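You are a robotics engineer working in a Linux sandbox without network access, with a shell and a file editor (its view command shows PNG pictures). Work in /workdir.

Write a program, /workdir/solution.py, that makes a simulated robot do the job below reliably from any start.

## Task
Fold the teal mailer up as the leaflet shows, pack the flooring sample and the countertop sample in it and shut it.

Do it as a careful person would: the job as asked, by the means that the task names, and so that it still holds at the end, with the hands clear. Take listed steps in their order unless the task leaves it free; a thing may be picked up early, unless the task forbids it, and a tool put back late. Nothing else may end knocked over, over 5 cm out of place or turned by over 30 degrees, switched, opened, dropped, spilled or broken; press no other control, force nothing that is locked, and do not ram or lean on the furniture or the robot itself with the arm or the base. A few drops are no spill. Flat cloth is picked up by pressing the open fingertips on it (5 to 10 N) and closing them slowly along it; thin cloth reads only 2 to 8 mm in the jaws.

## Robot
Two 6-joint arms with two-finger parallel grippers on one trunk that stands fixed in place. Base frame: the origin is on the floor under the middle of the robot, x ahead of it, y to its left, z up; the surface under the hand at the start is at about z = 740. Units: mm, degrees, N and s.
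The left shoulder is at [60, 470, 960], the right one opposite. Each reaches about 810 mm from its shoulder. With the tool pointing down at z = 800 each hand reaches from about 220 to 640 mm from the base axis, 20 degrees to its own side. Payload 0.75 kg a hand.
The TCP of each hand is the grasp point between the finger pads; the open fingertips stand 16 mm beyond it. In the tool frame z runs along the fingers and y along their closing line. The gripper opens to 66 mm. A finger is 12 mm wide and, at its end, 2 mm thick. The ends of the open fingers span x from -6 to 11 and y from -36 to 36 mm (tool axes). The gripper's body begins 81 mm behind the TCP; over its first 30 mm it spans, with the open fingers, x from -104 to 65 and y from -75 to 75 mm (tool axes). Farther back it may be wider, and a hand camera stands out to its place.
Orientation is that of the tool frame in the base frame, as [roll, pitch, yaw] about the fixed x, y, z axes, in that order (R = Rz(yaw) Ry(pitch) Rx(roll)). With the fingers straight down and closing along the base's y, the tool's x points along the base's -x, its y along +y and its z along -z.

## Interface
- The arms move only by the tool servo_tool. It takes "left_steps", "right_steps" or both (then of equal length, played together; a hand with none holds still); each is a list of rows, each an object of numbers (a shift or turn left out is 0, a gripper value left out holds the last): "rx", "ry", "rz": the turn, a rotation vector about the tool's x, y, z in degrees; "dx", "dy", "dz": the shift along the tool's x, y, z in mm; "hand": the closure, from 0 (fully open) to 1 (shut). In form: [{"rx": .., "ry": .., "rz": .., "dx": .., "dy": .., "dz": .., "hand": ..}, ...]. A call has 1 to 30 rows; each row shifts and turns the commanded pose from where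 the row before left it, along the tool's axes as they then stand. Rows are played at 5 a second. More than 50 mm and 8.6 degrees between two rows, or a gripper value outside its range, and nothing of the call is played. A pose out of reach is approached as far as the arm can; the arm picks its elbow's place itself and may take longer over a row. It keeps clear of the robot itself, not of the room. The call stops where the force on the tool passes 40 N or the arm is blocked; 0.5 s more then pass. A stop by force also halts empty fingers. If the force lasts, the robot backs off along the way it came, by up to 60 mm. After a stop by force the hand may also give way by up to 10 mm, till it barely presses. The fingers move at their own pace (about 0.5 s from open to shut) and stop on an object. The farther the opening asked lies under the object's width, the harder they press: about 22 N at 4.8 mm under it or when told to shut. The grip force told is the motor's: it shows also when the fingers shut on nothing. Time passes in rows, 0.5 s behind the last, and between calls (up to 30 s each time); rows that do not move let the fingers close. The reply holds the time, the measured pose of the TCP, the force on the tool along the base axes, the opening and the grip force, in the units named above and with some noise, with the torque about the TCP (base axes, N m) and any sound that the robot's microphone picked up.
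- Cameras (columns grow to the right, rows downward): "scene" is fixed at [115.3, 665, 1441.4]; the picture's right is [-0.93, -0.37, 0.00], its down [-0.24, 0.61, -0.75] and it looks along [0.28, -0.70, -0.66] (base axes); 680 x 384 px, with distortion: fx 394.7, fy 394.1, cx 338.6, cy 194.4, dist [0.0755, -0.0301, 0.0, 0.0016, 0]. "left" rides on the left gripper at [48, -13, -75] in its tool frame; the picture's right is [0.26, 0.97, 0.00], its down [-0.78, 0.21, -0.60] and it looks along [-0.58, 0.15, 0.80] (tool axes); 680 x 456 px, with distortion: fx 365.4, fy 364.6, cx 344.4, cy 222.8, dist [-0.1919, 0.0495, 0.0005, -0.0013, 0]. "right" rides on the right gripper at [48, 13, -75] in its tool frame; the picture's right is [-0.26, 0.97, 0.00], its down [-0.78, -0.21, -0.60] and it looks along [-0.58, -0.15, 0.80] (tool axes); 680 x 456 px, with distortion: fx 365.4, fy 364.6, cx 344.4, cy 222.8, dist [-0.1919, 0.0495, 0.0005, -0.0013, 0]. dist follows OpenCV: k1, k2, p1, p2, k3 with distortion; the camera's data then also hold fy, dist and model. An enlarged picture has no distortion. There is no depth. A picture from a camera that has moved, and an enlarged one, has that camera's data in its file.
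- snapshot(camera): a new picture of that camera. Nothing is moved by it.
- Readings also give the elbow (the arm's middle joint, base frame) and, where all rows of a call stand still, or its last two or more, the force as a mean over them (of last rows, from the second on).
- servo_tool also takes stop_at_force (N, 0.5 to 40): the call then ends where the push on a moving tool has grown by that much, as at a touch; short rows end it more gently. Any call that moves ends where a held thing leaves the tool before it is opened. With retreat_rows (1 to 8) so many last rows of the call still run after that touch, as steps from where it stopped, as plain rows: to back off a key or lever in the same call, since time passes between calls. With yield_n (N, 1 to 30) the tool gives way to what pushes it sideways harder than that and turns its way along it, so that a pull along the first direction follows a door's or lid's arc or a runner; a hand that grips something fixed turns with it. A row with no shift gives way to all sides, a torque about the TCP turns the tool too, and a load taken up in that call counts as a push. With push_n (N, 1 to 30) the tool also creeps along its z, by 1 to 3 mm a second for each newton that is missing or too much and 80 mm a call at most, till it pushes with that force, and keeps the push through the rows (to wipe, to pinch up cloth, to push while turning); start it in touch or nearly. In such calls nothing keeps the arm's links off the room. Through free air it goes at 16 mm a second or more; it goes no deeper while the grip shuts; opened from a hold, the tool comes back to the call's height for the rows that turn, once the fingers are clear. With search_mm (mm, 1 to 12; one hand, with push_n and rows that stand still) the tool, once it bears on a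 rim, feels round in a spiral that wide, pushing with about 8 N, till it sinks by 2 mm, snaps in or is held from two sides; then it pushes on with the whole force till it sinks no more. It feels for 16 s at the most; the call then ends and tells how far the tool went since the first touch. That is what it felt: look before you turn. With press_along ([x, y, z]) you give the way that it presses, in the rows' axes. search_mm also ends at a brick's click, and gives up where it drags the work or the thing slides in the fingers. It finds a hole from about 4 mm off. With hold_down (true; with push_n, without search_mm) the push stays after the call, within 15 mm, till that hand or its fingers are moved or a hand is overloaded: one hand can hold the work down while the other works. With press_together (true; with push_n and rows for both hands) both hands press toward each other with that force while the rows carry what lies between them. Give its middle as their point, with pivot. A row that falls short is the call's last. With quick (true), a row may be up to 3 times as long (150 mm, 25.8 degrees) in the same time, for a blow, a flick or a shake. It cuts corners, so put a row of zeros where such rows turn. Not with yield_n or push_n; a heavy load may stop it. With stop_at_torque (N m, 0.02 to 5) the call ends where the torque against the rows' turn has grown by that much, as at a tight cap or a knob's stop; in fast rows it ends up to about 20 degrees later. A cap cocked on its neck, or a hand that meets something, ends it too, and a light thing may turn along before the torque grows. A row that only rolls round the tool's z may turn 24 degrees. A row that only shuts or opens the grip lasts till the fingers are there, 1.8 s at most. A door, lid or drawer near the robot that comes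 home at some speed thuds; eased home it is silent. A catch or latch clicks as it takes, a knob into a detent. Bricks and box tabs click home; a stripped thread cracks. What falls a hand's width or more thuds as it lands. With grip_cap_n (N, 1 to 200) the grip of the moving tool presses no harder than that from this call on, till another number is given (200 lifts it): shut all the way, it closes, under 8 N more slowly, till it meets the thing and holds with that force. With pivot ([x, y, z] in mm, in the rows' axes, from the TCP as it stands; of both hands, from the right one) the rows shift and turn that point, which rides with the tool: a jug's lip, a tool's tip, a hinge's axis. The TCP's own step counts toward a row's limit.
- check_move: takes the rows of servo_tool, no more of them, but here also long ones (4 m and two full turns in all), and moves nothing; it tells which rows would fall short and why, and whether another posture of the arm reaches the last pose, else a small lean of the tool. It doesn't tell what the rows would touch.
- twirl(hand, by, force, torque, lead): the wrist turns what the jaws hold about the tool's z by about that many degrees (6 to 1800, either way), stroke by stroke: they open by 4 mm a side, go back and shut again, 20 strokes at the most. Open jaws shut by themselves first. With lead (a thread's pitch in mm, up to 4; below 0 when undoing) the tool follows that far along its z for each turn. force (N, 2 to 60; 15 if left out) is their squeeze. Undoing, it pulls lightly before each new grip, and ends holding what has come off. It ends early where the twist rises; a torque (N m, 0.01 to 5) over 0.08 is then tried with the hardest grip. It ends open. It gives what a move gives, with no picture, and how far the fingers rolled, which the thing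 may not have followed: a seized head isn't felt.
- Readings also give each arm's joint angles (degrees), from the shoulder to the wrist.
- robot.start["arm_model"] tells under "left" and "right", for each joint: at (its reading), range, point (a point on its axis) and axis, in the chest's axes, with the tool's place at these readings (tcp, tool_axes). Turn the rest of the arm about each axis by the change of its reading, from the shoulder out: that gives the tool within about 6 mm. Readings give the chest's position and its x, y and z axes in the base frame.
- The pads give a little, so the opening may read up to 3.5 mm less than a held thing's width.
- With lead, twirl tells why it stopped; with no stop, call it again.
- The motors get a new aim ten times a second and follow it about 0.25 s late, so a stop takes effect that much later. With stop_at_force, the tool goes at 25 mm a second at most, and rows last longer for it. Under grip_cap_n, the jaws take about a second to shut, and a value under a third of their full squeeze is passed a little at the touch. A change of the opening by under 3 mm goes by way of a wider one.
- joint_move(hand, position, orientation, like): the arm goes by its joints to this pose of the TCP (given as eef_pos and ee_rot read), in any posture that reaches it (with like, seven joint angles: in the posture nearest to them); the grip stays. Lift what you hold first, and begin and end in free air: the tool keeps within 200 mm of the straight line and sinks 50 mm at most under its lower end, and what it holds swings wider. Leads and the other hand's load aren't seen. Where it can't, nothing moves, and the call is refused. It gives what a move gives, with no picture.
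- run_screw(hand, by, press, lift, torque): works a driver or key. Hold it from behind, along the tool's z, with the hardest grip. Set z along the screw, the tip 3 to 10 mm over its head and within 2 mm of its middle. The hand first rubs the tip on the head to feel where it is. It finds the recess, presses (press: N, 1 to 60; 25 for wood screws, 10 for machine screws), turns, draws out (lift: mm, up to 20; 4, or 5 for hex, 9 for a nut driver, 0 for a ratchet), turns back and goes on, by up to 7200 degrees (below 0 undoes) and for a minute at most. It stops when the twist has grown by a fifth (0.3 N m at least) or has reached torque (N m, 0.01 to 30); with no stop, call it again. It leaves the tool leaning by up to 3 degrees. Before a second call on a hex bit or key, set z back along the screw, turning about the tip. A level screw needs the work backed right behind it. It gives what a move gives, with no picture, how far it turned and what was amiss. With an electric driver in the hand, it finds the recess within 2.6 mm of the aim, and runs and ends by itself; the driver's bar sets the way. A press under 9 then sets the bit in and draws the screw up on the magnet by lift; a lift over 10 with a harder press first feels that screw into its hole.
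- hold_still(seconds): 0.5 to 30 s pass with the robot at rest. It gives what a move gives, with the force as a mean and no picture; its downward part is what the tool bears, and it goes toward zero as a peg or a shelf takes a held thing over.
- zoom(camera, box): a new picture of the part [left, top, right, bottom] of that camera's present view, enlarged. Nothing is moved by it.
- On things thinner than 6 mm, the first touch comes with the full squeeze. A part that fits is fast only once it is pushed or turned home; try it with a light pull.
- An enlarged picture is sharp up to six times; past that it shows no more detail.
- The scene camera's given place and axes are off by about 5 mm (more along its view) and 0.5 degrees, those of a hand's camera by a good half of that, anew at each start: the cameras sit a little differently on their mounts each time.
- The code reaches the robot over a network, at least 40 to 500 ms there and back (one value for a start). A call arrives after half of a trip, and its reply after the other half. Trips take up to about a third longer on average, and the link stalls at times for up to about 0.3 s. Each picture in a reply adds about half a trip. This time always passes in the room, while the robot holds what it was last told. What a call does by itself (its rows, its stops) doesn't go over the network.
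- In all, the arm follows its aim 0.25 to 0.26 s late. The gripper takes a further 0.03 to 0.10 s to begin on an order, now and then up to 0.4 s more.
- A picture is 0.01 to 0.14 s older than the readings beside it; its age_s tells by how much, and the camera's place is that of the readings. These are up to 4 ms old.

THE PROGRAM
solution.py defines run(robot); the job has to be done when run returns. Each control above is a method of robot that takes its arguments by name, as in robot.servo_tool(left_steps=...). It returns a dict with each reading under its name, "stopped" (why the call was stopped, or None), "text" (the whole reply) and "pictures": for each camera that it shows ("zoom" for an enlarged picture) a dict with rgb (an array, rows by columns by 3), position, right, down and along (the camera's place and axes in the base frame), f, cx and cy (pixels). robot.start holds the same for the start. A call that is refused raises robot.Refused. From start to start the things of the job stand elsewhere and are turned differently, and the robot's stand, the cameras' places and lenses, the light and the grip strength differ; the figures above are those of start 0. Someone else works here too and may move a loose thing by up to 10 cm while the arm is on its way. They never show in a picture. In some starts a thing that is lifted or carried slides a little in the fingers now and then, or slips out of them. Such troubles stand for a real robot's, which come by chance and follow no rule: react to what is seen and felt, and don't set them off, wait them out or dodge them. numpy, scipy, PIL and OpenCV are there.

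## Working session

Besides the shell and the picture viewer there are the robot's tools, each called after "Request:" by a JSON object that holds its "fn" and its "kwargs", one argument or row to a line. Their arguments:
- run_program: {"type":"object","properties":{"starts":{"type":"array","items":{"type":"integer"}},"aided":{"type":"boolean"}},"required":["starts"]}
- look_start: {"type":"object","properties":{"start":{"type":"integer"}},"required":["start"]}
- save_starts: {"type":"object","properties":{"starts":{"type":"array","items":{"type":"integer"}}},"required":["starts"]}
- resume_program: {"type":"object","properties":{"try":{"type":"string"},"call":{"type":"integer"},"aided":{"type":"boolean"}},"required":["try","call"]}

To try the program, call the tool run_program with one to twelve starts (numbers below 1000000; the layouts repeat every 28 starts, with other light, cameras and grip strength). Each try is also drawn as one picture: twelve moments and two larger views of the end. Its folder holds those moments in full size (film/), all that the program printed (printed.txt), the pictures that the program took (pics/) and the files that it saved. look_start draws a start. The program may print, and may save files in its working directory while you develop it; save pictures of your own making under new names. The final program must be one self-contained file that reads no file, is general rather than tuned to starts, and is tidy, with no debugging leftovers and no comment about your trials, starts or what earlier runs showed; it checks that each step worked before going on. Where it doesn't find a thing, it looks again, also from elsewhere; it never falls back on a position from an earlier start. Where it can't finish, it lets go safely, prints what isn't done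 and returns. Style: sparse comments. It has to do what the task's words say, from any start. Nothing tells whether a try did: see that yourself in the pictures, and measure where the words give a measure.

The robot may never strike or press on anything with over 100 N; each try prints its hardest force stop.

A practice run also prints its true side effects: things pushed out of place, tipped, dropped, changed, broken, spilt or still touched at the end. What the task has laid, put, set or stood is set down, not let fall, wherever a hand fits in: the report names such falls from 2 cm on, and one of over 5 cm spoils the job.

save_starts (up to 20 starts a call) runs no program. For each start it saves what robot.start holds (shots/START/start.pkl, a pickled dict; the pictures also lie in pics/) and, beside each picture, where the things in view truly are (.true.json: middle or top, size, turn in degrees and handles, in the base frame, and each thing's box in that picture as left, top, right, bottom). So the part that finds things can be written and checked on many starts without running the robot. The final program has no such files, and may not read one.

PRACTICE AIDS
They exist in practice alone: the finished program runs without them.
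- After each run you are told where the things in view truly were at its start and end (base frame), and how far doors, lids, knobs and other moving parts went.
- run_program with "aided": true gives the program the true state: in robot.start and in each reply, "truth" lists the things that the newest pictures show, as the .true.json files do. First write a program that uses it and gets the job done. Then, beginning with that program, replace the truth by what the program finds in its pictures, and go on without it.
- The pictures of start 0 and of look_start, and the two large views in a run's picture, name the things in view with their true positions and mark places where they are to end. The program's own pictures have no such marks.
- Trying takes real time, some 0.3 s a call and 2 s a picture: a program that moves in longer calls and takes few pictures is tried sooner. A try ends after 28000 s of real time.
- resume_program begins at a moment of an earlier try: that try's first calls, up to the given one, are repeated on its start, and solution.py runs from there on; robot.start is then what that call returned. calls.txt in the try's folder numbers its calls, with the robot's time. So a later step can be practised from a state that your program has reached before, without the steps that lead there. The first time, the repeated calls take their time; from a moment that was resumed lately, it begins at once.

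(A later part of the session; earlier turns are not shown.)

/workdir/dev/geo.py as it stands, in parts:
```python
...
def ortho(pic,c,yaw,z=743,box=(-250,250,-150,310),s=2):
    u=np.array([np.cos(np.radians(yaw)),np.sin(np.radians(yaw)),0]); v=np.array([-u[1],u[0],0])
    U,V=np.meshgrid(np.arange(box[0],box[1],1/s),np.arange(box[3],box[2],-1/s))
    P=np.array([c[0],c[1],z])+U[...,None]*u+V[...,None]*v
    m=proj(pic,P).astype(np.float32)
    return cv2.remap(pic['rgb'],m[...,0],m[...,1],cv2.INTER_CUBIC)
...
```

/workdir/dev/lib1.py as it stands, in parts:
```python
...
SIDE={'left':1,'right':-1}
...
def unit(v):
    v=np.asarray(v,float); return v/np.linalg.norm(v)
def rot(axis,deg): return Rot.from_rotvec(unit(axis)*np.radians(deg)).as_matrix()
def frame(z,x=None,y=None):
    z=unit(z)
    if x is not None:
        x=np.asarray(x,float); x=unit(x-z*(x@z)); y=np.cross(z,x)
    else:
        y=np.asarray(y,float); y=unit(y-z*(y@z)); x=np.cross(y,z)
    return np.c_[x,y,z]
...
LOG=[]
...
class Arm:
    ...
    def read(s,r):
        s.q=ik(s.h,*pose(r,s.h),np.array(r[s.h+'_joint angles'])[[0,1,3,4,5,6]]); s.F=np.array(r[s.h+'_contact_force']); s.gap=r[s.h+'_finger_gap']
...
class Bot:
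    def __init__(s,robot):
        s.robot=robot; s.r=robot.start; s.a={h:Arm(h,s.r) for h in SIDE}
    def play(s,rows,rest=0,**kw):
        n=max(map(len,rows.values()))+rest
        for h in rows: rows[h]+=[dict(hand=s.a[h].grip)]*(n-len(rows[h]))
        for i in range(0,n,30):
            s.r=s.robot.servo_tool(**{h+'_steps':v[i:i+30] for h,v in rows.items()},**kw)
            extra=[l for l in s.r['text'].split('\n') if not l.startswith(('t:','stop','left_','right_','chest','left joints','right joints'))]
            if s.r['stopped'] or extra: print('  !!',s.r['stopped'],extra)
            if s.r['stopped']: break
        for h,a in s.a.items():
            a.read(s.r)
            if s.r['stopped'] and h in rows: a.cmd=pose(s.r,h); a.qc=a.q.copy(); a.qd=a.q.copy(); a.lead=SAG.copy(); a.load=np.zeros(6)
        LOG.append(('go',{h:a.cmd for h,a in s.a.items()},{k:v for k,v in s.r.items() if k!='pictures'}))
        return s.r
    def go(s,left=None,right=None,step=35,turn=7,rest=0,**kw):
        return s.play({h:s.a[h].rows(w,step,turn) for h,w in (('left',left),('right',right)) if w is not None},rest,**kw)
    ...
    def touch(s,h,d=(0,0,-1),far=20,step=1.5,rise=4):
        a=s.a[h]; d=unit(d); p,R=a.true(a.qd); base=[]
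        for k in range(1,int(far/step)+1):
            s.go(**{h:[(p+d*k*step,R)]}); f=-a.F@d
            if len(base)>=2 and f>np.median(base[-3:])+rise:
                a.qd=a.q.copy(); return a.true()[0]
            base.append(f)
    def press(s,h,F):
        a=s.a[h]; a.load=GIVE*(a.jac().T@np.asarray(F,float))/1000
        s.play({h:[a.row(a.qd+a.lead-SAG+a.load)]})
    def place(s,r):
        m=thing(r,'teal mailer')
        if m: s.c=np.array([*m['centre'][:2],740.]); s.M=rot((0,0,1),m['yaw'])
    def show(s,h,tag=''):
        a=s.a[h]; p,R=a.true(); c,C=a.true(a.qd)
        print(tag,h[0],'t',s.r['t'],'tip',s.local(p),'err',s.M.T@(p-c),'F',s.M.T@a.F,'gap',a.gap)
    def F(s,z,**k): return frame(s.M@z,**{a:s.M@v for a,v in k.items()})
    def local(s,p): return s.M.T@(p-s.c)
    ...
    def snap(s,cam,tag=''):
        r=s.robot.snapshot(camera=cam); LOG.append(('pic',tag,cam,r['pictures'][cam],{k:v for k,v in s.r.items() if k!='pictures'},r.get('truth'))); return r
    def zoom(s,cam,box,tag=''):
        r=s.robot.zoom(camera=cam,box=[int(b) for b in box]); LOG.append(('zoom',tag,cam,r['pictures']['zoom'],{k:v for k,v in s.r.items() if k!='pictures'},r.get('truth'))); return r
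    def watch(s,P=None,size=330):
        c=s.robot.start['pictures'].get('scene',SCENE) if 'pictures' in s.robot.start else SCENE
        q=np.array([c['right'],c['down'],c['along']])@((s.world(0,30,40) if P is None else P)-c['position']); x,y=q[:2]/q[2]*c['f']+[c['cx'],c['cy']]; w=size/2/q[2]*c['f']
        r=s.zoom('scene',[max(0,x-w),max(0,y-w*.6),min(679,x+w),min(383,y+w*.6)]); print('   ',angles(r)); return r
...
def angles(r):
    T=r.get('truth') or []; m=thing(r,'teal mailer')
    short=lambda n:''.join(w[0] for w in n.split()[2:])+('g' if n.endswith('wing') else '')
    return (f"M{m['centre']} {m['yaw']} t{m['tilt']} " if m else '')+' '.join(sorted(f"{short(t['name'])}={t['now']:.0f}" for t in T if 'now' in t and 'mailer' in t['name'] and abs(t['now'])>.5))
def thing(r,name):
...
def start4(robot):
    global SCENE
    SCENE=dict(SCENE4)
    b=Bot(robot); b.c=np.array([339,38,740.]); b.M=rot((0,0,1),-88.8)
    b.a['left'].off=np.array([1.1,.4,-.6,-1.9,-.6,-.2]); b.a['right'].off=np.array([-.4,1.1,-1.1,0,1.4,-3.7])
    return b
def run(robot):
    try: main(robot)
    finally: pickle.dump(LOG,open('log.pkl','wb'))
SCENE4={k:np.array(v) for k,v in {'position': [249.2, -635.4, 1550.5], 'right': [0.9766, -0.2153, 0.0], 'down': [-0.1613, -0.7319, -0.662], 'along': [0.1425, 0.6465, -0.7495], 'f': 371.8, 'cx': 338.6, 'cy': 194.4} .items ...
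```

```bash
cd /workdir; cat > /tmp/x.py <<'E'
import pickle,sys
sys.path.insert(0,'dev')
from lib1 import angles
L=pickle.load(open('runs/008_start4/log.pkl','rb'))
for l in L[-12:]:
    if l[0]=='go': print(l[2]['t'],len(l[2]['truth']),angles(l[2]))
    else: print(l[0],l[2],len(l[5]))
E
python3 /tmp/x.py; ls -l --time-style=full-iso runs/008_start4 runs/008_start4/pics | cut -c25-; tail -3 runs/008_start4/calls.txt
```

```text
30.1 16 M[342.0, 34.0, 741.0] -89.0 t0 
31.1 16 M[342.0, 34.0, 741.0] -89.0 t0 
32.0 16 M[342.0, 34.0, 741.0] -89.0 t0 
pic right 16
33.5 16 M[343.0, 34.0, 741.0] -89.0 t0 
34.6 16 M[343.0, 34.0, 741.0] -89.0 t0 
zoom scene 16
pic right 16
36.6 16 M[343.0, 34.0, 741.0] -89.0 t0 riw=1 rwt=1
37.9 16 M[343.0, 34.0, 741.0] -89.0 t0 riw=3 rwt=3
39.8 16 M[343.0, 35.0, 741.0] -89.0 t0 riw=9 rwt=8
zoom scene 16


     745 1970-01-01 00:00:00.000000000 +0000 calls.txt
    4096 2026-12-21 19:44:30.407551310 +0000 film
 1205226 1970-01-01 00:00:00.000000000 +0000 film.png
 3618315 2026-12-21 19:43:58.099550197 +0000 log.pkl
    4096 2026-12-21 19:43:58.067436517 +0000 pics
    1223 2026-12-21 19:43:58.091550196 +0000 printed.txt
    8958 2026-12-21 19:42:37.735907966 +0000 solution.py



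    275 1970-01-01 00:00:00.000000000 +0000 000_left.json
 370060 1970-01-01 00:00:00.000000000 +0000 000_left.png
    278 1970-01-01 00:00:00.000000000 +0000 000_right.json
 349548 1970-01-01 00:00:00.000000000 +0000 000_right.png
    271 1970-01-01 00:00:00.000000000 +0000 000_scene.json
 354507 1970-01-01 00:00:00.000000000 +0000 000_scene.png
    272 1970-01-01 00:00:00.000000000 +0000 034_right.json
 359250 1970-01-01 00:00:00.000000000 +0000 034_right.png
    198 1970-01-01 00:00:00.000000000 +0000 038_zoom.json
 311921 1970-01-01 00:00:00.000000000 +0000 038_zoom.png
    272 1970-01-01 00:00:00.000000000 +0000 039_right.json
 349737 1970-01-01 00:00:00.000000000 +0000 039_right.png
    198 1970-01-01 00:00:00.000000000 +0000 044_zoom.json
 317509 1970-01-01 00:00:00.000000000 +0000 044_zoom.png
35 37.9 s servo_tool
36 39.8 s servo_tool
37 40.0 s zoom
```

```bash
cd /workdir; cat > dev/a6.py <<'E'
from geo import *
from PIL import Image, ImageDraw
rows=[]
for z in (800,833):
  ims=[]
  for k in (0,3,4,5,8,9,12,16):
    s=pickle.load(open(f'shots/{k}/start.pkl','rb'))
    a=ortho(s['pictures']['scene'],(0,0),-90,z=z,box=(-60,60,80,260),s=1.5)
    d=Image.fromarray(a); D=ImageDraw.Draw(d)
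    for x in range(100,260,20): D.line([(0,(260-x)*1.5),(30,(260-x)*1.5)],fill='red'); D.text((32,(260-x)*1.5-5),str(x),fill='red')
    D.text((80,2),str(k)+' %d %d'%tuple(s['pictures']['scene']['position'][[0,2]]),fill='red')
    ims.append(np.array(d))
  rows.append(np.hstack(ims))
Image.fromarray(np.vstack(rows)).save('dev/t.png')
E
python3 dev/a6.py
```

```text
(no output)
```

View /workdir/dev/t.png

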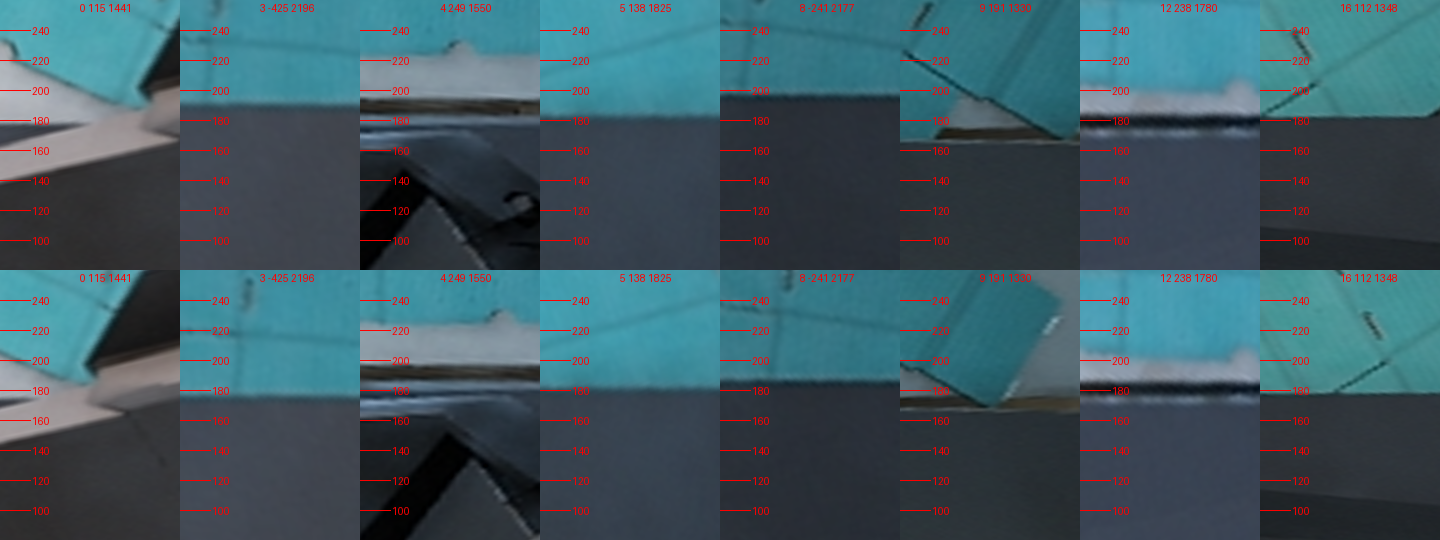

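```bash
cd /workdir
python3 - <<'E'
s=open('dev/lib1.py').read()
s=s.replace("""        LOG.append(('go',""","""        LOG.append(('state',s.n,pickle.dumps(({h:vars(a) for h,a in s.a.items()},s.c,s.M))))
        LOG.append(('go',""")
s=s.replace("            s.r=s.robot.servo_tool(","            s.n+=1; s.r=s.robot.servo_tool(").replace("r=s.robot.snapshot(","s.n+=1; r=s.robot.snapshot(").replace("r=s.robot.zoom(","s.n+=1; r=s.robot.zoom(")
s=s.replace("s.robot=robot; s.r","s.n=0; s.robot=robot; s.r")
s=s.replace("""    return b
def run""","""    if RESUME:
        b.n,st=RESUME; A,b.c,b.M=pickle.loads(st)
        for h in A: vars(b.a[h]).update(A[h])
    return b
RESUME=None
def run""")
s=s.replace("print(tag,h[0],'t',s.r['t'],'tip',s.local(p),'err',s.M.T@(p-c),'F',s.M.T@a.F,'gap',a.gap)","f=lambda v:'(%s)'%' '.join('%.1f'%x for x in v); print(s.n,tag,h[0],'tip',f(s.local(p)),'e',f(s.M.T@(p-c)),'F',f(s.M.T@a.F),angles(s.r),*(['gap',a.gap] if 1<a.gap<64 else []))")
s=s.replace("""(f"M{m['centre']} {m['yaw']} t{m['tilt']} " if m else '')""","""('M%d,%d,%d/%d/%d '%(*m['centre'],m['yaw'],m['tilt']) if m else '')""")
s=s.replace("    try: main(robot)\n    finally: ","    t0=time.time()\n    try: main(robot)\n    finally: print('real',round(time.time()-t0)); ")
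open('dev/lib1.py','w').write(s)
E
cat > dev/mk.py <<'E'
import sys,pickle,glob
src=open('dev/lib1.py').read()+''.join(open(f'dev/{f}.py').read() for f in sys.argv[1].split(','))
if len(sys.argv)>2:
    d=glob.glob(f'runs/{int(sys.argv[2]):03d}_*')[0]; st=[l for l in pickle.load(open(d+'/log.pkl','rb')) if l[0]=='state' and l[1]<=int(sys.argv[3])][-1]
    src+=f'RESUME=({int(sys.argv[3])},{st[2]!r})\n'; print(d,st[1])
open('solution.py','w').write(src)
E
cat > dev/e5.py <<'E'
def main(robot):
    b=start4(robot); W=b.world; F=b.F; L=b.a['left']; A=b.a['right']
    Rl=F((.64,0,-.77),x=(-1,0,0)); Rr=F((0,-.17,-1),x=(1,0,0))
    b.go(left=[(W(-55,35,100),Rl,1),(W(-55,35,11),Rl)],right=[(W(45,-100,100),Rr,1),(W(45,-100,40),Rr),(W(45,-131,30),Rr),(W(45,-131,8),Rr)]); b.touch('left'); b.press('left',(0,0,-10)); b.show('left'); b.place(b.r)
    def arc(th,r): return W(45,-56.6-r*np.cos(np.radians(th)),z0+r*np.sin(np.radians(th)))
    z0=b.touch('right')[2]-740; b.show('right'); b.press('right',(0,0,-2))
    p=b.touch('right',b.M@(0,1,0),step=1.5,rise=5); b.show('right','edge'); r=-b.local(p)[1]-56.6-2.5
    for th in (3,8,15,25,35,45):
        b.go(right=[(arc(th,r),Rr)],step=3); b.show('right',th)
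    b.go(right=[(arc(45,r+15),Rr),(arc(20,r+10),Rr),(arc(2,r+8),Rr)],step=10); b.show('right','released')
    b.go(right=[(arc(3,r-12),Rr)],step=5); b.show('right','under')
    for th in (60,90,110,130,150,170):
        b.go(right=[(arc(t,50),Rr) for t in np.arange(15,th+1,5)],step=10); b.show('right',th)
        b.go(right=[(arc(t,50),Rr) for t in np.arange(th,10,-15)],step=15); b.show('right','released')
    b.go(right=[],rest=25); b.show('right','later')
    b.watch()
E
python3 dev/mk.py e5
```

```text
(no output)
```

Request:
{"fn": "run_program", "kwargs": {
  "starts": [4],
  "aided": true
}}

```text
start 4: the program crashed; ended at 33 s after 32 calls; force stops 0; side effects: mailer is still touched; mailer front is still touched; picture: runs/009_start4/film.png
truly, at the start (base frame, mm): teal mailer middle [339.0, 38.0, 741.0], turned -89.0 degrees; flooring sample middle [428.0, -337.0, 748.0], turned 99.0 degrees; teal mailer inside top [343.0, 38.0, 743.0], turned -89.0 degrees; countertop sample middle [332.0, 350.0, 748.0], turned 54.0 degrees; teal mailer left back ear middle [425.0, 155.0, 741.0], turned to 0.0 degrees (shut 90.0, open 0.0); teal mailer left wall top middle [337.0, 200.0, 741.0], turned to 0.0 degrees (shut 90.0, open 0.0); teal mailer left inner wall middle [336.0, 235.0, 741.0], turned to 0.0 degrees (shut 90.0, open 0.0); teal mailer left outer wall middle [337.0, 164.0, 741.0], turned to -0.0 degrees (shut 90.0, open 0.0); teal mailer left lid wing middle [514.0, 147.0, 741.0], turned to 0.0 degrees (shut 90.0, open 0.0); teal mailer right wall top middle [341.0, -124.0, 741.0], turned to 0.0 degrees (shut 90.0, open 0.0); teal mailer back wall middle [428.0, 40.0, 741.0], turned to -0.0 degrees (shut 90.0, open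 0.0); teal mailer right outer wall middle [341.0, -88.0, 741.0], turned to -0.0 degrees (shut 90.0, open 0.0); teal mailer right inner wall middle [342.0, -159.0, 741.0], turned to 0.0 degrees (shut 90.0, open 0.0); teal mailer left front ear middle [250.0, 152.0, 741.0], turned to -0.0 degrees (shut 90.0, open 0.0); teal mailer lid middle [515.0, 41.0, 741.0], turned to -0.0 degrees (shut 90.0, open 0.0); teal mailer right front ear middle [253.0, -78.0, 741.0], turned to -0.0 degrees (shut 90.0, open 0.0)
truly, at the end (base frame, mm): teal mailer middle [343.0, 35.0, 741.0], turned -89.0 degrees; flooring sample middle [428.0, -337.0, 748.0], turned 99.0 degrees; teal mailer inside top [347.0, 35.0, 743.0], turned -89.0 degrees; countertop sample middle [332.0, 350.0, 748.0], turned 54.0 degrees; teal mailer front wall middle [254.0, 34.0, 742.0], turned to -0.0 degrees (shut 90.0, open 0.0); teal mailer left back ear middle [429.0, 151.0, 742.0], turned to 0.0 degrees (shut 90.0, open 0.0); teal mailer left outer wall middle [341.0, 161.0, 742.0], turned to 0.0 degrees (shut 90.0, open 0.0); teal mailer back wall middle [432.0, 36.0, 741.0], turned to 0.0 degrees (shut 90.0, open 0.0); teal mailer right front ear middle [257.0, -81.0, 742.0], turned to -0.0 degrees (shut 90.0, open 0.0); teal mailer left wall top middle [341.0, 197.0, 742.0], turned to -0.0 degrees (shut 90.0, open 0.0); teal mailer left front ear middle [254.0, 149.0, 742.0], turned to 0.0 degrees (shut 90.0, open 0.0); teal mailer left inner wall middle [341.0, 232.0, 742.0], turned to -0.0 degrees (shut 90.0, open 0.0); teal mailer left lid wing middle [518.0, 143.0, 742.0], turned to 0.0 degrees (shut 90.0, open 0.0); teal mailer right outer wall middle [344.0, -91.0, 742.0], turned to 0.1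 degrees (shut 90.0, open 0.0); teal mailer lid middle [519.0, 37.0, 742.0], turned to -0.0 degrees (shut 90.0, open 0.0); teal mailer right wall top middle [345.0, -126.0, 742.0], turned to -0.0 degrees (shut 90.0, open 0.0)
truly, parts that move: teal mailer left back ear turns from 90 (shut) to 0 (open) degrees: 0 at the start, 0 to 0 on the way, 0 at the end; teal mailer left wall top turns from 90 (shut) to 0 (open) degrees: 0 at the start, 0 to 0 on the way, -0 at the end; teal mailer left inner wall turns from 90 (shut) to 0 (open) degrees: 0 at the start, 0 to 0 on the way, -0 at the end; teal mailer left outer wall turns from 90 (shut) to 0 (open) degrees: -0 at the start, -0 to -0 on the way, 0 at the end; teal mailer left lid wing turns from 90 (shut) to 0 (open) degrees: 0 at the start, 0 to 0 on the way, 0 at the end; teal mailer right wall top turns from 90 (shut) to 0 (open) degrees: 0 at the start, 0 to 0 on the way, -0 at the end; teal mailer back wall turns from 90 (shut) to 0 (open) degrees: -0 at the start, -0 to -0 on the way, 0 at the end; teal mailer right outer wall turns from 90 (shut) to 0 (open) degrees: -0 at the start, -0 to 0.1 on the way, 0.1 at the end
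10  l tip (-52.2 41.4 4.7) e (0.7 1.1 -0.4) F (-6.4 -8.3 15.1) M341,36,741/-89/0 
18  r tip (44.3 -132.7 -2.7) e (0.0 0.0 0.0) F (7.3 -2.1 10.9) M342,36,741/-89/0 
32 edge r tip (43.5 -121.6 -3.1) e (-0.9 -8.4 -0.3) F (12.7 -10.7 6.8) M343,35,741/-89/0 
real 55
Traceback (most recent call last):
  File "solution.py", line 142, in run
    try: main(robot)
         ~~~~^^^^^^^
  File "solution.py", line 151, in main
    p=b.touch('right',b.M@(0,1,0),step=1.5,rise=5); b.show('right','edge'); r=-b.local(p)[1]-56.6-2.5
                                                                               ~~~~~~~^^^
  File "solution.py", line 112, in local
    def local(s,p): return s.M.T@(p-s.c)
                                  ~^~~~
TypeError: unsupported operand type(s) for -: 'NoneType' and 'float'
```

```bash
cd /workdir; python3 - <<'E'
s=open('dev/e5.py').read().split('\n')
s=[l for l in s if not l.startswith(('    b.go(left','    z0=','    p=b.touch'))]
s.insert(4,"    z0=-3; r=65+2-3; b.place(b.r)")
open('dev/e5b.py','w').write('\n'.join(s))
E
python3 dev/mk.py e5b 9 32
```

```text
runs/009_start4 32
```

Request:
{"fn": "resume_program", "kwargs": {
  "try": "runs/009_start4",
  "call": 32,
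  "aided": true
}}

```text
start 4: the program ran to its end; ended at 96 s after 23 calls; force stops 0; side effects: mailer is still touched; picture: runs/010_start4/film.png
truly, at the start (base frame, mm): teal mailer middle [339.0, 38.0, 741.0], turned -89.0 degrees; flooring sample middle [428.0, -337.0, 748.0], turned 99.0 degrees; teal mailer inside top [343.0, 38.0, 743.0], turned -89.0 degrees; countertop sample middle [332.0, 350.0, 748.0], turned 54.0 degrees; teal mailer left back ear middle [425.0, 155.0, 741.0], turned to 0.0 degrees (shut 90.0, open 0.0); teal mailer left wall top middle [337.0, 200.0, 741.0], turned to 0.0 degrees (shut 90.0, open 0.0); teal mailer left inner wall middle [336.0, 235.0, 741.0], turned to 0.0 degrees (shut 90.0, open 0.0); teal mailer left outer wall middle [337.0, 164.0, 741.0], turned to -0.0 degrees (shut 90.0, open 0.0); teal mailer left lid wing middle [514.0, 147.0, 741.0], turned to 0.0 degrees (shut 90.0, open 0.0); teal mailer right wall top middle [341.0, -124.0, 741.0], turned to 0.0 degrees (shut 90.0, open 0.0); teal mailer back wall middle [428.0, 40.0, 741.0], turned to -0.0 degrees (shut 90.0, open 0.0); teal mailer right outer wall middle [341.0, -88.0, 741.0], turned to -0.0 degrees (shut 90.0, open 0.0); teal mailer right inner wall middle [342.0, -159.0, 741.0], turned to 0.0 degrees (shut 90.0, open 0.0); teal mailer left front ear middle [250.0, 152.0, 741.0], turned to -0.0 degrees (shut 90.0, open 0.0); teal mailer lid middle [515.0, 41.0, 741.0], turned to -0.0 degrees (shut 90.0, open 0.0); teal mailer right front ear middle [253.0, -78.0, 741.0], turned to -0.0 degrees (shut 90.0, open 0.0)
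truly, at the end (base frame, mm): teal mailer middle [354.0, 36.0, 741.0], turned -86.0 degrees; flooring sample middle [428.0, -337.0, 748.0], turned 99.0 degrees; teal mailer inside top [358.0, 37.0, 743.0], turned -86.0 degrees; countertop sample middle [332.0, 350.0, 748.0], turned 54.0 degrees; teal mailer front wall middle [265.0, 30.0, 742.0], turned to 0.0 degrees (shut 90.0, open 0.0); teal mailer left back ear middle [433.0, 157.0, 742.0], turned to 0.0 degrees (shut 90.0, open 0.0); teal mailer left outer wall middle [345.0, 162.0, 742.0], turned to 0.0 degrees (shut 90.0, open 0.0); teal mailer back wall middle [443.0, 42.0, 741.0], turned to 0.0 degrees (shut 90.0, open 0.0); teal mailer right front ear middle [274.0, -84.0, 742.0], turned to 0.0 degrees (shut 90.0, open 0.0); teal mailer left wall top middle [343.0, 198.0, 742.0], turned to -0.0 degrees (shut 90.0, open 0.0); teal mailer left front ear middle [258.0, 145.0, 742.0], turned to 0.0 degrees (shut 90.0, open 0.0); teal mailer left inner wall middle [340.0, 233.0, 742.0], turned to -0.0 degrees (shut 90.0, open 0.0); teal mailer left lid wing middle [523.0, 154.0, 742.0], turned to 0.0 degrees (shut 90.0, open 0.0); teal mailer right outer wall middle [362.0, -89.0, 742.0], turned to 0.1 degrees (shut 90.0, open 0.0); teal mailer lid middle [530.0, 48.0, 742.0], turned to -0.0 degrees (shut 90.0, open 0.0); teal mailer right wall top middle [365.0, -125.0, 742.0], turned to -0.0 degrees (shut 90.0, open 0.0)
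truly, parts that move: teal mailer left back ear turns from 90 (shut) to 0 (open) degrees: 0 at the start, 0 to 0 on the way, 0 at the end; teal mailer left wall top turns from 90 (shut) to 0 (open) degrees: 0 at the start, 0 to 0 on the way, -0 at the end; teal mailer left inner wall turns from 90 (shut) to 0 (open) degrees: 0 at the start, 0 to 0 on the way, -0 at the end; teal mailer left outer wall turns from 90 (shut) to 0 (open) degrees: -0 at the start, -0 to -0 on the way, 0 at the end; teal mailer left lid wing turns from 90 (shut) to 0 (open) degrees: 0 at the start, 0 to 0 on the way, 0 at the end; teal mailer right wall top turns from 90 (shut) to 0 (open) degrees: 0 at the start, 0 to 0 on the way, -0 at the end; teal mailer back wall turns from 90 (shut) to 0 (open) degrees: -0 at the start, -0 to -0 on the way, 0 at the end; teal mailer right outer wall turns from 90 (shut) to 0 (open) degrees: -0 at the start, -0 to 0.1 on the way, 0.1 at the end
33 3 r tip (43.1 -123.0 -2.8) e (-1.9 -2.4 -3.2) F (-13.2 4.2 -2.6) M343,35,741/-89/0 
34 8 r tip (45.7 -121.8 -0.3) e (0.7 -1.8 -6.2) F (-9.2 1.8 -4.6) M344,35,741/-89/0 
35 15 r tip (48.4 -117.3 6.9) e (3.4 1.1 -6.7) F (2.1 -1.1 -4.7) M344,35,741/-89/0 
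36 25 r tip (47.0 -112.9 17.6) e (2.0 1.7 -6.4) F (-0.5 -0.3 -5.3) M344,35,741/-89/0 
37 35 r tip (47.2 -107.5 27.0) e (2.2 1.5 -6.7) F (-1.4 0.0 -5.1) M344,35,741/-89/0 
38 45 r tip (47.5 -100.8 34.9) e (2.5 1.0 -7.3) F (1.1 -0.6 -4.7) M344,35,741/-89/0 
39 released r tip (45.0 -127.1 -2.2) e (0.0 1.5 -1.7) F (-2.5 1.2 3.7) M344,35,741/-89/0 
40 under r tip (44.8 -118.5 -2.2) e (-0.2 -9.9 -1.9) F (13.8 -13.2 6.4) M347,36,741/-89/0 
41 60 r tip (47.7 -80.6 33.2) e (2.7 1.0 -7.1) F (2.6 -2.0 -3.5) M351,35,741/-86/0 
42 released r tip (43.7 -103.7 9.2) e (-1.3 1.2 -0.7) F (-1.9 1.1 2.7) M351,35,741/-86/0 
43 90 r tip (45.1 -55.2 44.1) e (0.1 1.4 -2.9) F (10.2 -6.3 0.9) M351,35,741/-86/0 
44 released r tip (43.4 -103.8 9.1) e (-1.6 1.1 -0.8) F (-2.5 1.8 2.5) M351,35,741/-86/0 
45 110 r tip (45.6 -39.0 41.7) e (0.6 0.5 -2.3) F (11.3 -7.6 1.8) M351,35,741/-86/0 
46 released r tip (44.1 -102.0 11.9) e (-0.9 1.6 -2.2) F (-1.5 2.9 2.5) M351,35,741/-86/0 
47 130 r tip (41.7 -28.0 34.1) e (-3.3 -3.6 -1.2) F (14.1 -12.3 3.5) M351,35,741/-86/0 
48 released r tip (43.5 -100.4 15.8) e (-1.5 1.5 -2.3) F (-2.8 1.2 3.4) M351,35,741/-86/0 
49 150 r tip (36.8 -22.0 25.0) e (-8.2 -8.7 3.0) F (11.7 -14.0 7.5) M352,36,741/-86/0 
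50 released r tip (42.7 -103.1 9.2) e (-2.3 1.8 -0.8) F (-2.4 1.5 3.3) M352,36,741/-86/0 
52 170 r tip (43.3 -6.4 3.4) e (-1.7 0.9 -2.3) F (10.1 -6.7 2.2) M354,36,741/-86/0 
53 released r tip (41.5 -102.5 12.9) e (-3.5 1.1 -1.2) F (-2.8 0.9 2.1) M354,36,741/-86/0 
54 later r tip (42.6 -103.4 11.0) e (-2.4 0.2 -3.1) F (-0.2 0.9 3.3) M354,36,741/-86/0 
    M354,36,741/-86/0 
real 110
```

```bash
cd /workdir; cat > dev/a7.py <<'E'
import sys,pickle,numpy as np,glob
np.set_printoptions(precision=2,suppress=True,linewidth=200)
h=sys.argv[1]
for t in sys.argv[2:]:
  for l in pickle.load(open(glob.glob(f'runs/{int(t):03d}_*')[0]+'/log.pkl','rb')):
    if l[0]=='state':
        a=pickle.loads(l[2])[0][h]
        if l[1] in (1,2,11,13,15,17,18,20,22,24,26,28) or l[1]>31: print(l[1],'q-qc',a['q']-a['qc'],'lead',a['lead'],*([a['q'].round()] if l[1] in(1,41) else []))
E
python3 dev/a7.py right 9 10 | head -26
```

```text
1 q-qc [-0.09 -0.85 -0.56 -0.75  0.54  0.43] lead [ 0.15  1.05  0.4   0.25 -0.3  -0.3 ] [ 69.  44.  80.  10.  59. -25.]
2 q-qc [-0.11 -0.66 -0.6  -0.68  0.52  0.36] lead [ 0.15  1.05  0.4   0.25 -0.3  -0.3 ]
11 q-qc [-0.06 -0.71 -0.31 -0.64  0.5   0.39] lead [ 0.15  1.05  0.4   0.25 -0.3  -0.3 ]
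13 q-qc [-0.09 -0.68 -0.36 -0.66  0.56  0.28] lead [ 0.15  1.05  0.38  0.25 -0.3  -0.3 ]
15 q-qc [-0.06 -0.68 -0.32 -0.65  0.55  0.31] lead [ 0.15  1.05  0.34  0.25 -0.3  -0.3 ]
17 q-qc [-0.03 -0.7  -0.21 -0.75  0.7   0.41] lead [ 0.15  1.05  0.27  0.25 -0.3  -0.3 ]
18 q-qc [-0.03 -0.86 -0.18 -0.77  0.88  0.46] lead [ 0.15  1.05  0.23  0.25 -0.3  -0.3 ]
20 q-qc [ 0.3  -0.96  0.43 -0.23  0.13  0.17] lead [-0.15  1.05 -0.4   0.15  0.18 -0.3 ]
22 q-qc [ 0.49 -0.9   0.27 -0.13  0.07  0.22] lead [-0.15  1.05 -0.4  -0.06  0.3  -0.3 ]
24 q-qc [ 0.59 -0.89  0.34  0.18  0.03  0.15] lead [-0.15  1.05 -0.4  -0.25  0.3  -0.3 ]
26 q-qc [ 0.53 -0.84  0.24  0.13  0.17  0.24] lead [-0.15  1.05 -0.4  -0.25  0.3  -0.3 ]
28 q-qc [ 0.59 -0.96  0.46  0.19 -0.01  0.13] lead [-0.15  1.05 -0.4  -0.25  0.3  -0.3 ]
32 q-qc [ 1.03 -0.98  0.62  0.4   0.22  0.3 ] lead [-0.15  1.05 -0.4  -0.25  0.3  -0.3 ]
33 q-qc [ 0.23  1.86 -1.09 -0.34  0.81 -0.12] lead [ 0.15 -1.05  0.4   0.25 -0.3   0.3 ]
34 q-qc [ 0.25  1.97 -0.36  0.02 -0.16 -0.22] lead [-0.07 -1.05  0.16 -0.04  0.3   0.3 ]
35 q-qc [ 0.09  2.    0.26 -0.32  0.06  0.18] lead [-0.15 -1.05 -0.4  -0.25  0.3   0.3 ]
36 q-qc [ 0.04  2.02  0.13 -0.18 -0.11  0.42] lead [-0.15 -1.05 -0.4  -0.25  0.3  -0.01]
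37 q-qc [ 0.08  2.24 -0.21 -0.25  0.37  0.44] lead [-0.15 -1.05 -0.4  -0.25  0.3  -0.3 ]
38 q-qc [ 0.15  2.    0.37 -0.31 -0.24  0.45] lead [-0.15 -1.05 -0.4  -0.25  0.3  -0.3 ]
39 q-qc [-0.08 -0.86 -0.26 -0.79  0.02  0.42] lead [ 0.15  1.05  0.4   0.25 -0.3  -0.3 ]
40 q-qc [ 1.13 -0.65  0.36  0.43  0.68  0.09] lead [-0.15  1.05 -0.4  -0.25  0.3  -0.3 ]
41 q-qc [ 0.07  1.28  0.62 -0.08 -0.48 -0.29] lead [-0.15 -0.5  -0.4  -0.25  0.3  -0.3 ] [ 63.  45.  73.   9.  66. -29.]
42 q-qc [-0.07 -0.83 -0.51 -0.57  0.14  0.  ] lead [ 0.15  1.05  0.4   0.25 -0.3   0.3 ]
43 q-qc [ 0.21 -0.48  0.09 -0.23 -0.13  0.25] lead [-0.15  1.05 -0.4  -0.25  0.3  -0.3 ]
44 q-qc [-0.14 -0.63 -0.86 -0.33  0.53 -0.24] lead [ 0.15  1.05  0.4   0.25 -0.3   0.3 ]
45 q-qc [ 0.15 -0.58  0.18  0.07  0.03  0.09] lead [-0.15  1.05 -0.4  -0.25  0.3  -0.3 ]
```

```bash
cd /workdir; cat > dev/e6.py <<'E'
def main(robot):
    b=Bot(robot); b.c=np.array([320,0,740.]); b.M=rot((0,0,1),-90); rng=np.random.default_rng(1)
    for k in range(8):
        ways={}
        for h,sg in SIDE.items():
            t=rng.uniform(0,.8); p=np.array([rng.uniform(280,420),sg*rng.uniform(150,330) if (k%2==0)==(sg>0) else sg*rng.uniform(0,60),rng.uniform(830,880)])
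            if abs(p[1])>100: p[1]=sg*rng.uniform(290,340)
            ways[h]=(p,frame((0,-sg*t,-1),x=(-1,sg*rng.uniform(0,2),0)))
        b.go(**{h:[w] for h,w in ways.items()})
        d=unit(rng.normal(size=3))*20; w=rot(rng.normal(size=3),6)
        b.go(**{h:[(p+d,w@R)] for h,(p,R) in ways.items()},step=7)
        b.go(**{h:[(p,R)] for h,(p,R) in ways.items()},step=7)
E
python3 dev/mk.py e6
```

```text
(no output)
```

Request:
{"fn": "run_program", "kwargs": {
  "starts": [1,2,3,4]
}}

```text
start 1: the program ran to its end; ended at 39 s after 24 calls; force stops 0; side effects: none; picture: runs/011_start1/film.png
truly, at the start (base frame, mm): teal mailer middle [296.0, 4.0, 741.0], turned -89.0 degrees; flooring sample middle [421.0, -326.0, 748.0], turned 71.0 degrees; teal mailer inside top [300.0, 4.0, 743.0], turned -89.0 degrees; countertop sample middle [317.0, 360.0, 748.0], turned 180.0 degrees; teal mailer left back ear middle [383.0, 120.0, 741.0], turned to 0.0 degrees (shut 90.0, open 0.0); teal mailer left wall top middle [295.0, 166.0, 741.0], turned to 0.0 degrees (shut 90.0, open 0.0); teal mailer left lid wing middle [472.0, 111.0, 741.0], turned to 0.0 degrees (shut 90.0, open 0.0); teal mailer left outer wall middle [295.0, 130.0, 741.0], turned to -0.0 degrees (shut 90.0, open 0.0); teal mailer left inner wall middle [295.0, 201.0, 741.0], turned to 0.0 degrees (shut 90.0, open 0.0); teal mailer back wall middle [386.0, 5.0, 741.0], turned to -0.0 degrees (shut 90.0, open 0.0); teal mailer right outer wall middle [297.0, -122.0, 741.0], turned to -0.0 degrees (shut 90.0, open 0.0); teal mailer right wall top middle [298.0, -158.0, 741.0], turned to 0.0 degrees (shut 90.0, open 0.0); teal mailer right back ear middle [385.0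, -110.0, 741.0], turned to 0.0 degrees (shut 90.0, open 0.0); teal mailer lid middle [473.0, 5.0, 741.0], turned to -0.0 degrees (shut 90.0, open 0.0); teal mailer right inner wall middle [298.0, -193.0, 741.0], turned to 0.0 degrees (shut 90.0, open 0.0); teal mailer right front ear middle [210.0, -112.0, 741.0], turned to -0.0 degrees (shut 90.0, open 0.0)
truly, at the end (base frame, mm): teal mailer middle [296.0, 4.0, 741.0], turned -89.0 degrees; flooring sample middle [421.0, -326.0, 748.0], turned 71.0 degrees; teal mailer inside top [300.0, 4.0, 743.0], turned -89.0 degrees; countertop sample middle [317.0, 360.0, 748.0], turned 180.0 degrees; teal mailer back wall middle [386.0, 5.0, 741.0], turned to -0.0 degrees (shut 90.0, open 0.0); teal mailer left back ear middle [383.0, 120.0, 741.0], turned to 0.0 degrees (shut 90.0, open 0.0); teal mailer lid middle [473.0, 5.0, 741.0], turned to -0.0 degrees (shut 90.0, open 0.0); teal mailer left lid wing middle [472.0, 111.0, 741.0], turned to 0.0 degrees (shut 90.0, open 0.0); teal mailer right inner wall middle [298.0, -193.0, 741.0], turned to 0.0 degrees (shut 90.0, open 0.0); teal mailer left outer wall middle [295.0, 130.0, 741.0], turned to -0.0 degrees (shut 90.0, open 0.0); teal mailer right back ear middle [385.0, -110.0, 741.0], turned to 0.0 degrees (shut 90.0, open 0.0); teal mailer right wall top middle [298.0, -158.0, 741.0], turned to 0.0 degrees (shut 90.0, open 0.0); teal mailer right lid wing middle [474.0, -101.0, 741.0], turned to 0.0 degrees (shut 90.0, open 0.0); teal mailer left wall top middle [295.0, 166.0, 741.0], turned to 0.0 degrees (shut 90.0, open 0.0); teal mailer tuck flap middle [556.0, 6.0, 741.0], turned to -0.0 degrees (shut 90.0, open 0.0); teal mailer right outer wall middle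 [297.0, -122.0, 741.0], turned to -0.0 degrees (shut 90.0, open 0.0)
truly, parts that move: teal mailer left back ear turns from 90 (shut) to 0 (open) degrees: 0 at the start, 0 to 0 on the way, 0 at the end; teal mailer left wall top turns from 90 (shut) to 0 (open) degrees: 0 at the start, 0 to 0 on the way, 0 at the end; teal mailer left lid wing turns from 90 (shut) to 0 (open) degrees: 0 at the start, 0 to 0 on the way, 0 at the end; teal mailer left outer wall turns from 90 (shut) to 0 (open) degrees: -0 at the start, -0 to -0 on the way, -0 at the end; teal mailer left inner wall turns from 90 (shut) to 0 (open) degrees: 0 at the start, 0 to 0 on the way, 0 at the end; teal mailer back wall turns from 90 (shut) to 0 (open) degrees: -0 at the start, -0 to -0 on the way, -0 at the end; teal mailer right outer wall turns from 90 (shut) to 0 (open) degrees: -0 at the start, -0 to -0 on the way, -0 at the end; teal mailer right wall top turns from 90 (shut) to 0 (open) degrees: 0 at the start, 0 to 0 on the way, 0 at the end
real 35

start 2: the program ran to its end; ended at 39 s after 24 calls; force stops 0; side effects: none; picture: runs/011_start2/film.png
truly, at the start (base frame, mm): teal mailer middle [341.0, -97.0, 741.0], turned -91.0 degrees; flooring sample middle [419.0, -410.0, 748.0], turned 38.0 degrees; teal mailer inside top [345.0, -97.0, 743.0], turned -91.0 degrees; countertop sample middle [379.0, 246.0, 748.0], turned -151.0 degrees; teal mailer left inner wall middle [343.0, 100.0, 741.0], turned to 0.0 degrees (shut 90.0, open 0.0); teal mailer left wall top middle [342.0, 65.0, 741.0], turned to 0.0 degrees (shut 90.0, open 0.0); teal mailer left outer wall middle [342.0, 29.0, 741.0], turned to -0.0 degrees (shut 90.0, open 0.0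); teal mailer left back ear middle [430.0, 17.0, 741.0], turned to 0.0 degrees (shut 90.0, open 0.0); teal mailer left lid wing middle [518.0, 7.0, 741.0], turned to 0.0 degrees (shut 90.0, open 0.0); teal mailer right wall top middle [339.0, -259.0, 741.0], turned to 0.0 degrees (shut 90.0, open 0.0); teal mailer right outer wall middle [339.0, -223.0, 741.0], turned to -0.0 degrees (shut 90.0, open 0.0); teal mailer right inner wall middle [339.0, -294.0, 741.0], turned to 0.0 degrees (shut 90.0, open 0.0); teal mailer back wall middle [430.0, -98.0, 741.0], turned to -0.0 degrees (shut 90.0, open 0.0); teal mailer front wall middle [252.0, -96.0, 741.0], turned to 0.0 degrees (shut 90.0, open 0.0); teal mailer right back ear middle [427.0, -213.0, 741.0], turned to 0.0 degrees (shut 90.0, open 0.0); teal mailer right front ear middle [252.0, -211.0, 741.0], turned to -0.0 degrees (shut 90.0, open 0.0)
truly, at the end (base frame, mm): teal mailer middle [341.0, -97.0, 741.0], turned -91.0 degrees; flooring sample middle [419.0, -410.0, 748.0], turned 38.0 degrees; teal mailer inside top [345.0, -97.0, 743.0], turned -91.0 degrees; countertop sample middle [379.0, 246.0, 748.0], turned -151.0 degrees; teal mailer left back ear middle [430.0, 17.0, 741.0], turned to 0.0 degrees (shut 90.0, open 0.0); teal mailer right inner wall middle [339.0, -294.0, 741.0], turned to 0.0 degrees (shut 90.0, open 0.0); teal mailer left outer wall middle [342.0, 29.0, 741.0], turned to -0.0 degrees (shut 90.0, open 0.0); teal mailer left wall top middle [342.0, 65.0, 741.0], turned to 0.0 degrees (shut 90.0, open 0.0); teal mailer right wall top middle [339.0, -259.0, 741.0], turned to 0.0 degrees (shut 90.0, open 0.0); teal mailer left inner wall middle [343.0, 100.0, 741.0], turned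 to 0.0 degrees (shut 90.0, open 0.0); teal mailer right outer wall middle [339.0, -223.0, 741.0], turned to -0.0 degrees (shut 90.0, open 0.0); teal mailer right front ear middle [252.0, -211.0, 741.0], turned to -0.0 degrees (shut 90.0, open 0.0); teal mailer left lid wing middle [518.0, 7.0, 741.0], turned to 0.0 degrees (shut 90.0, open 0.0); teal mailer back wall middle [430.0, -98.0, 741.0], turned to -0.0 degrees (shut 90.0, open 0.0); teal mailer left front ear middle [254.0, 19.0, 741.0], turned to -0.0 degrees (shut 90.0, open 0.0); teal mailer right back ear middle [427.0, -213.0, 741.0], turned to 0.0 degrees (shut 90.0, open 0.0)
truly, parts that move: teal mailer left inner wall turns from 90 (shut) to 0 (open) degrees: 0 at the start, 0 to 0 on the way, 0 at the end; teal mailer left wall top turns from 90 (shut) to 0 (open) degrees: 0 at the start, 0 to 0 on the way, 0 at the end; teal mailer left outer wall turns from 90 (shut) to 0 (open) degrees: -0 at the start, -0 to -0 on the way, -0 at the end; teal mailer left back ear turns from 90 (shut) to 0 (open) degrees: 0 at the start, 0 to 0 on the way, 0 at the end; teal mailer left lid wing turns from 90 (shut) to 0 (open) degrees: 0 at the start, 0 to 0 on the way, 0 at the end; teal mailer right wall top turns from 90 (shut) to 0 (open) degrees: 0 at the start, 0 to 0 on the way, 0 at the end; teal mailer right outer wall turns from 90 (shut) to 0 (open) degrees: -0 at the start, -0 to -0 on the way, -0 at the end; teal mailer right inner wall turns from 90 (shut) to 0 (open) degrees: 0 at the start, 0 to 0 on the way, 0 at the end
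real 35

start 3: the program ran to its end; ended at 40 s after 24 calls; force stops 0; side effects: none; picture: runs/011_start3/film.png
truly, at the start (base frame, mm): teal mailer middle [310.0, -31.0, 741.0], turned -95.0 degrees; flooring sample middle [430.0, -350.0, 748.0], turned 126.0 degrees; teal mailer inside top [314.0, -31.0, 743.0], turned -95.0 degrees; countertop sample middle [243.0, 302.0, 748.0], turned 23.0 degrees; teal mailer right back ear middle [387.0, -153.0, 741.0], turned to 0.0 degrees (shut 90.0, open 0.0); teal mailer right lid wing middle [477.0, -151.0, 741.0], turned to 0.0 degrees (shut 90.0, open 0.0); teal mailer right inner wall middle [293.0, -227.0, 741.0], turned to 0.0 degrees (shut 90.0, open 0.0); teal mailer right wall top middle [296.0, -192.0, 741.0], turned to 0.0 degrees (shut 90.0, open 0.0); teal mailer right outer wall middle [299.0, -156.0, 741.0], turned to -0.0 degrees (shut 90.0, open 0.0); teal mailer left wall top middle [324.0, 131.0, 741.0], turned to 0.0 degrees (shut 90.0, open 0.0); teal mailer left outer wall middle [320.0, 95.0, 741.0], turned to -0.0 degrees (shut 90.0, open 0.0); teal mailer left inner wall middle [327.0, 166.0, 741.0], turned to 0.0 degrees (shut 90.0, open 0.0); teal mailer left back ear middle [407.0, 77.0, 741.0], turned to 0.0 degrees (shut 90.0, open 0.0); teal mailer left front ear middle [232.0, 92.0, 741.0], turned to -0.0 degrees (shut 90.0, open 0.0); teal mailer back wall middle [399.0, -38.0, 741.0], turned to -0.0 degrees (shut 90.0, open 0.0); teal mailer lid middle [486.0, -46.0, 741.0], turned to -0.0 degrees (shut 90.0, open 0.0)
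truly, at the end (base frame, mm): teal mailer middle [310.0, -31.0, 741.0], turned -95.0 degrees; flooring sample middle [430.0, -350.0, 748.0], turned 126.0 degrees; teal mailer inside top [314.0, -31.0, 743.0], turned -95.0 degrees; countertop sample middle [243.0, 302.0, 748.0], turned 23.0 degrees; teal mailer left back ear middle [407.0, 77.0, 741.0], turned to 0.0 degrees (shut 90.0, open 0.0); teal mailer back wall middle [399.0, -38.0, 741.0], turned to -0.0 degrees (shut 90.0, open 0.0); teal mailer right inner wall middle [293.0, -227.0, 741.0], turned to 0.0 degrees (shut 90.0, open 0.0); teal mailer left outer wall middle [320.0, 95.0, 741.0], turned to -0.0 degrees (shut 90.0, open 0.0); teal mailer left lid wing middle [495.0, 60.0, 741.0], turned to 0.0 degrees (shut 90.0, open 0.0); teal mailer left wall top middle [324.0, 131.0, 741.0], turned to 0.0 degrees (shut 90.0, open 0.0); teal mailer right wall top middle [296.0, -192.0, 741.0], turned to 0.0 degrees (shut 90.0, open 0.0); teal mailer lid middle [486.0, -46.0, 741.0], turned to -0.0 degrees (shut 90.0, open 0.0); teal mailer left inner wall middle [327.0, 166.0, 741.0], turned to 0.0 degrees (shut 90.0, open 0.0); teal mailer right outer wall middle [299.0, -156.0, 741.0], turned to -0.0 degrees (shut 90.0, open 0.0); teal mailer left front ear middle [232.0, 92.0, 741.0], turned to -0.0 degrees (shut 90.0, open 0.0); teal mailer right back ear middle [387.0, -153.0, 741.0], turned to 0.0 degrees (shut 90.0, open 0.0)
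truly, parts that move: teal mailer right back ear turns from 90 (shut) to 0 (open) degrees: 0 at the start, 0 to 0 on the way, 0 at the end; teal mailer right lid wing turns from 90 (shut) to 0 (open) degrees: 0 at the start, 0 to 0 on the way, 0 at the end; teal mailer right inner wall turns from 90 (shut) to 0 (open) degrees: 0 at the start, 0 to 0 on the way, 0 at the end; teal mailer right wall top turns from 90 (shut) to 0 (open) degrees: 0 at the start, 0 to 0 on the way, 0 at the end; teal mailer right outer wall turns from 90 (shut) to 0 (open) degrees: -0 at the start, -0 to -0 on the way, -0 at the end; teal mailer left wall top turns from 90 (shut) to 0 (open) degrees: 0 at the start, 0 to 0 on the way, 0 at the end; teal mailer left outer wall turns from 90 (shut) to 0 (open) degrees: -0 at the start, -0 to -0 on the way, -0 at the end; teal mailer left inner wall turns from 90 (shut) to 0 (open) degrees: 0 at the start, 0 to 0 on the way, 0 at the end
real 36

start 4: the program ran to its end; ended at 42 s after 24 calls; force stops 0; side effects: none; picture: runs/011_start4/film.png
truly, at the start (base frame, mm): teal mailer middle [339.0, 38.0, 741.0], turned -89.0 degrees; flooring sample middle [428.0, -337.0, 748.0], turned 99.0 degrees; teal mailer inside top [343.0, 38.0, 743.0], turned -89.0 degrees; countertop sample middle [332.0, 350.0, 748.0], turned 54.0 degrees; teal mailer left back ear middle [425.0, 155.0, 741.0], turned to 0.0 degrees (shut 90.0, open 0.0); teal mailer left wall top middle [337.0, 200.0, 741.0], turned to 0.0 degrees (shut 90.0, open 0.0); teal mailer left inner wall middle [336.0, 235.0, 741.0], turned to 0.0 degrees (shut 90.0, open 0.0); teal mailer left outer wall middle [337.0, 164.0, 741.0], turned to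 -0.0 degrees (shut 90.0, open 0.0); teal mailer left lid wing middle [514.0, 147.0, 741.0], turned to 0.0 degrees (shut 90.0, open 0.0); teal mailer right wall top middle [341.0, -124.0, 741.0], turned to 0.0 degrees (shut 90.0, open 0.0); teal mailer back wall middle [428.0, 40.0, 741.0], turned to -0.0 degrees (shut 90.0, open 0.0); teal mailer right outer wall middle [341.0, -88.0, 741.0], turned to -0.0 degrees (shut 90.0, open 0.0); teal mailer right inner wall middle [342.0, -159.0, 741.0], turned to 0.0 degrees (shut 90.0, open 0.0); teal mailer left front ear middle [250.0, 152.0, 741.0], turned to -0.0 degrees (shut 90.0, open 0.0); teal mailer lid middle [515.0, 41.0, 741.0], turned to -0.0 degrees (shut 90.0, open 0.0); teal mailer right front ear middle [253.0, -78.0, 741.0], turned to -0.0 degrees (shut 90.0, open 0.0)
truly, at the end (base frame, mm): teal mailer middle [339.0, 38.0, 741.0], turned -89.0 degrees; flooring sample middle [428.0, -337.0, 748.0], turned 99.0 degrees; teal mailer inside top [343.0, 38.0, 743.0], turned -89.0 degrees; countertop sample middle [332.0, 350.0, 748.0], turned 54.0 degrees; teal mailer back wall middle [428.0, 40.0, 741.0], turned to -0.0 degrees (shut 90.0, open 0.0); teal mailer left back ear middle [425.0, 155.0, 741.0], turned to 0.0 degrees (shut 90.0, open 0.0); teal mailer lid middle [515.0, 41.0, 741.0], turned to -0.0 degrees (shut 90.0, open 0.0); teal mailer right back ear middle [428.0, -75.0, 741.0], turned to 0.0 degrees (shut 90.0, open 0.0); teal mailer left outer wall middle [337.0, 164.0, 741.0], turned to -0.0 degrees (shut 90.0, open 0.0); teal mailer right outer wall middle [341.0, -88.0, 741.0], turned to -0.0 degrees (shut 90.0, open 0.0); teal mailer front wall middle [250.0, 37.0, 741.0], turned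 to 0.0 degrees (shut 90.0, open 0.0); teal mailer left lid wing middle [514.0, 147.0, 741.0], turned to 0.0 degrees (shut 90.0, open 0.0); teal mailer right inner wall middle [342.0, -159.0, 741.0], turned to 0.0 degrees (shut 90.0, open 0.0); teal mailer right lid wing middle [517.0, -65.0, 741.0], turned to 0.0 degrees (shut 90.0, open 0.0); teal mailer left wall top middle [337.0, 200.0, 741.0], turned to 0.0 degrees (shut 90.0, open 0.0); teal mailer right wall top middle [341.0, -124.0, 741.0], turned to 0.0 degrees (shut 90.0, open 0.0)
truly, parts that move: teal mailer left back ear turns from 90 (shut) to 0 (open) degrees: 0 at the start, 0 to 0 on the way, 0 at the end; teal mailer left wall top turns from 90 (shut) to 0 (open) degrees: 0 at the start, 0 to 0 on the way, 0 at the end; teal mailer left inner wall turns from 90 (shut) to 0 (open) degrees: 0 at the start, 0 to 0 on the way, 0 at the end; teal mailer left outer wall turns from 90 (shut) to 0 (open) degrees: -0 at the start, -0 to -0 on the way, -0 at the end; teal mailer left lid wing turns from 90 (shut) to 0 (open) degrees: 0 at the start, 0 to 0 on the way, 0 at the end; teal mailer right wall top turns from 90 (shut) to 0 (open) degrees: 0 at the start, 0 to 0 on the way, 0 at the end; teal mailer back wall turns from 90 (shut) to 0 (open) degrees: -0 at the start, -0 to -0 on the way, -0 at the end; teal mailer right outer wall turns from 90 (shut) to 0 (open) degrees: -0 at the start, -0 to -0 on the way, -0 at the end
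real 37
```

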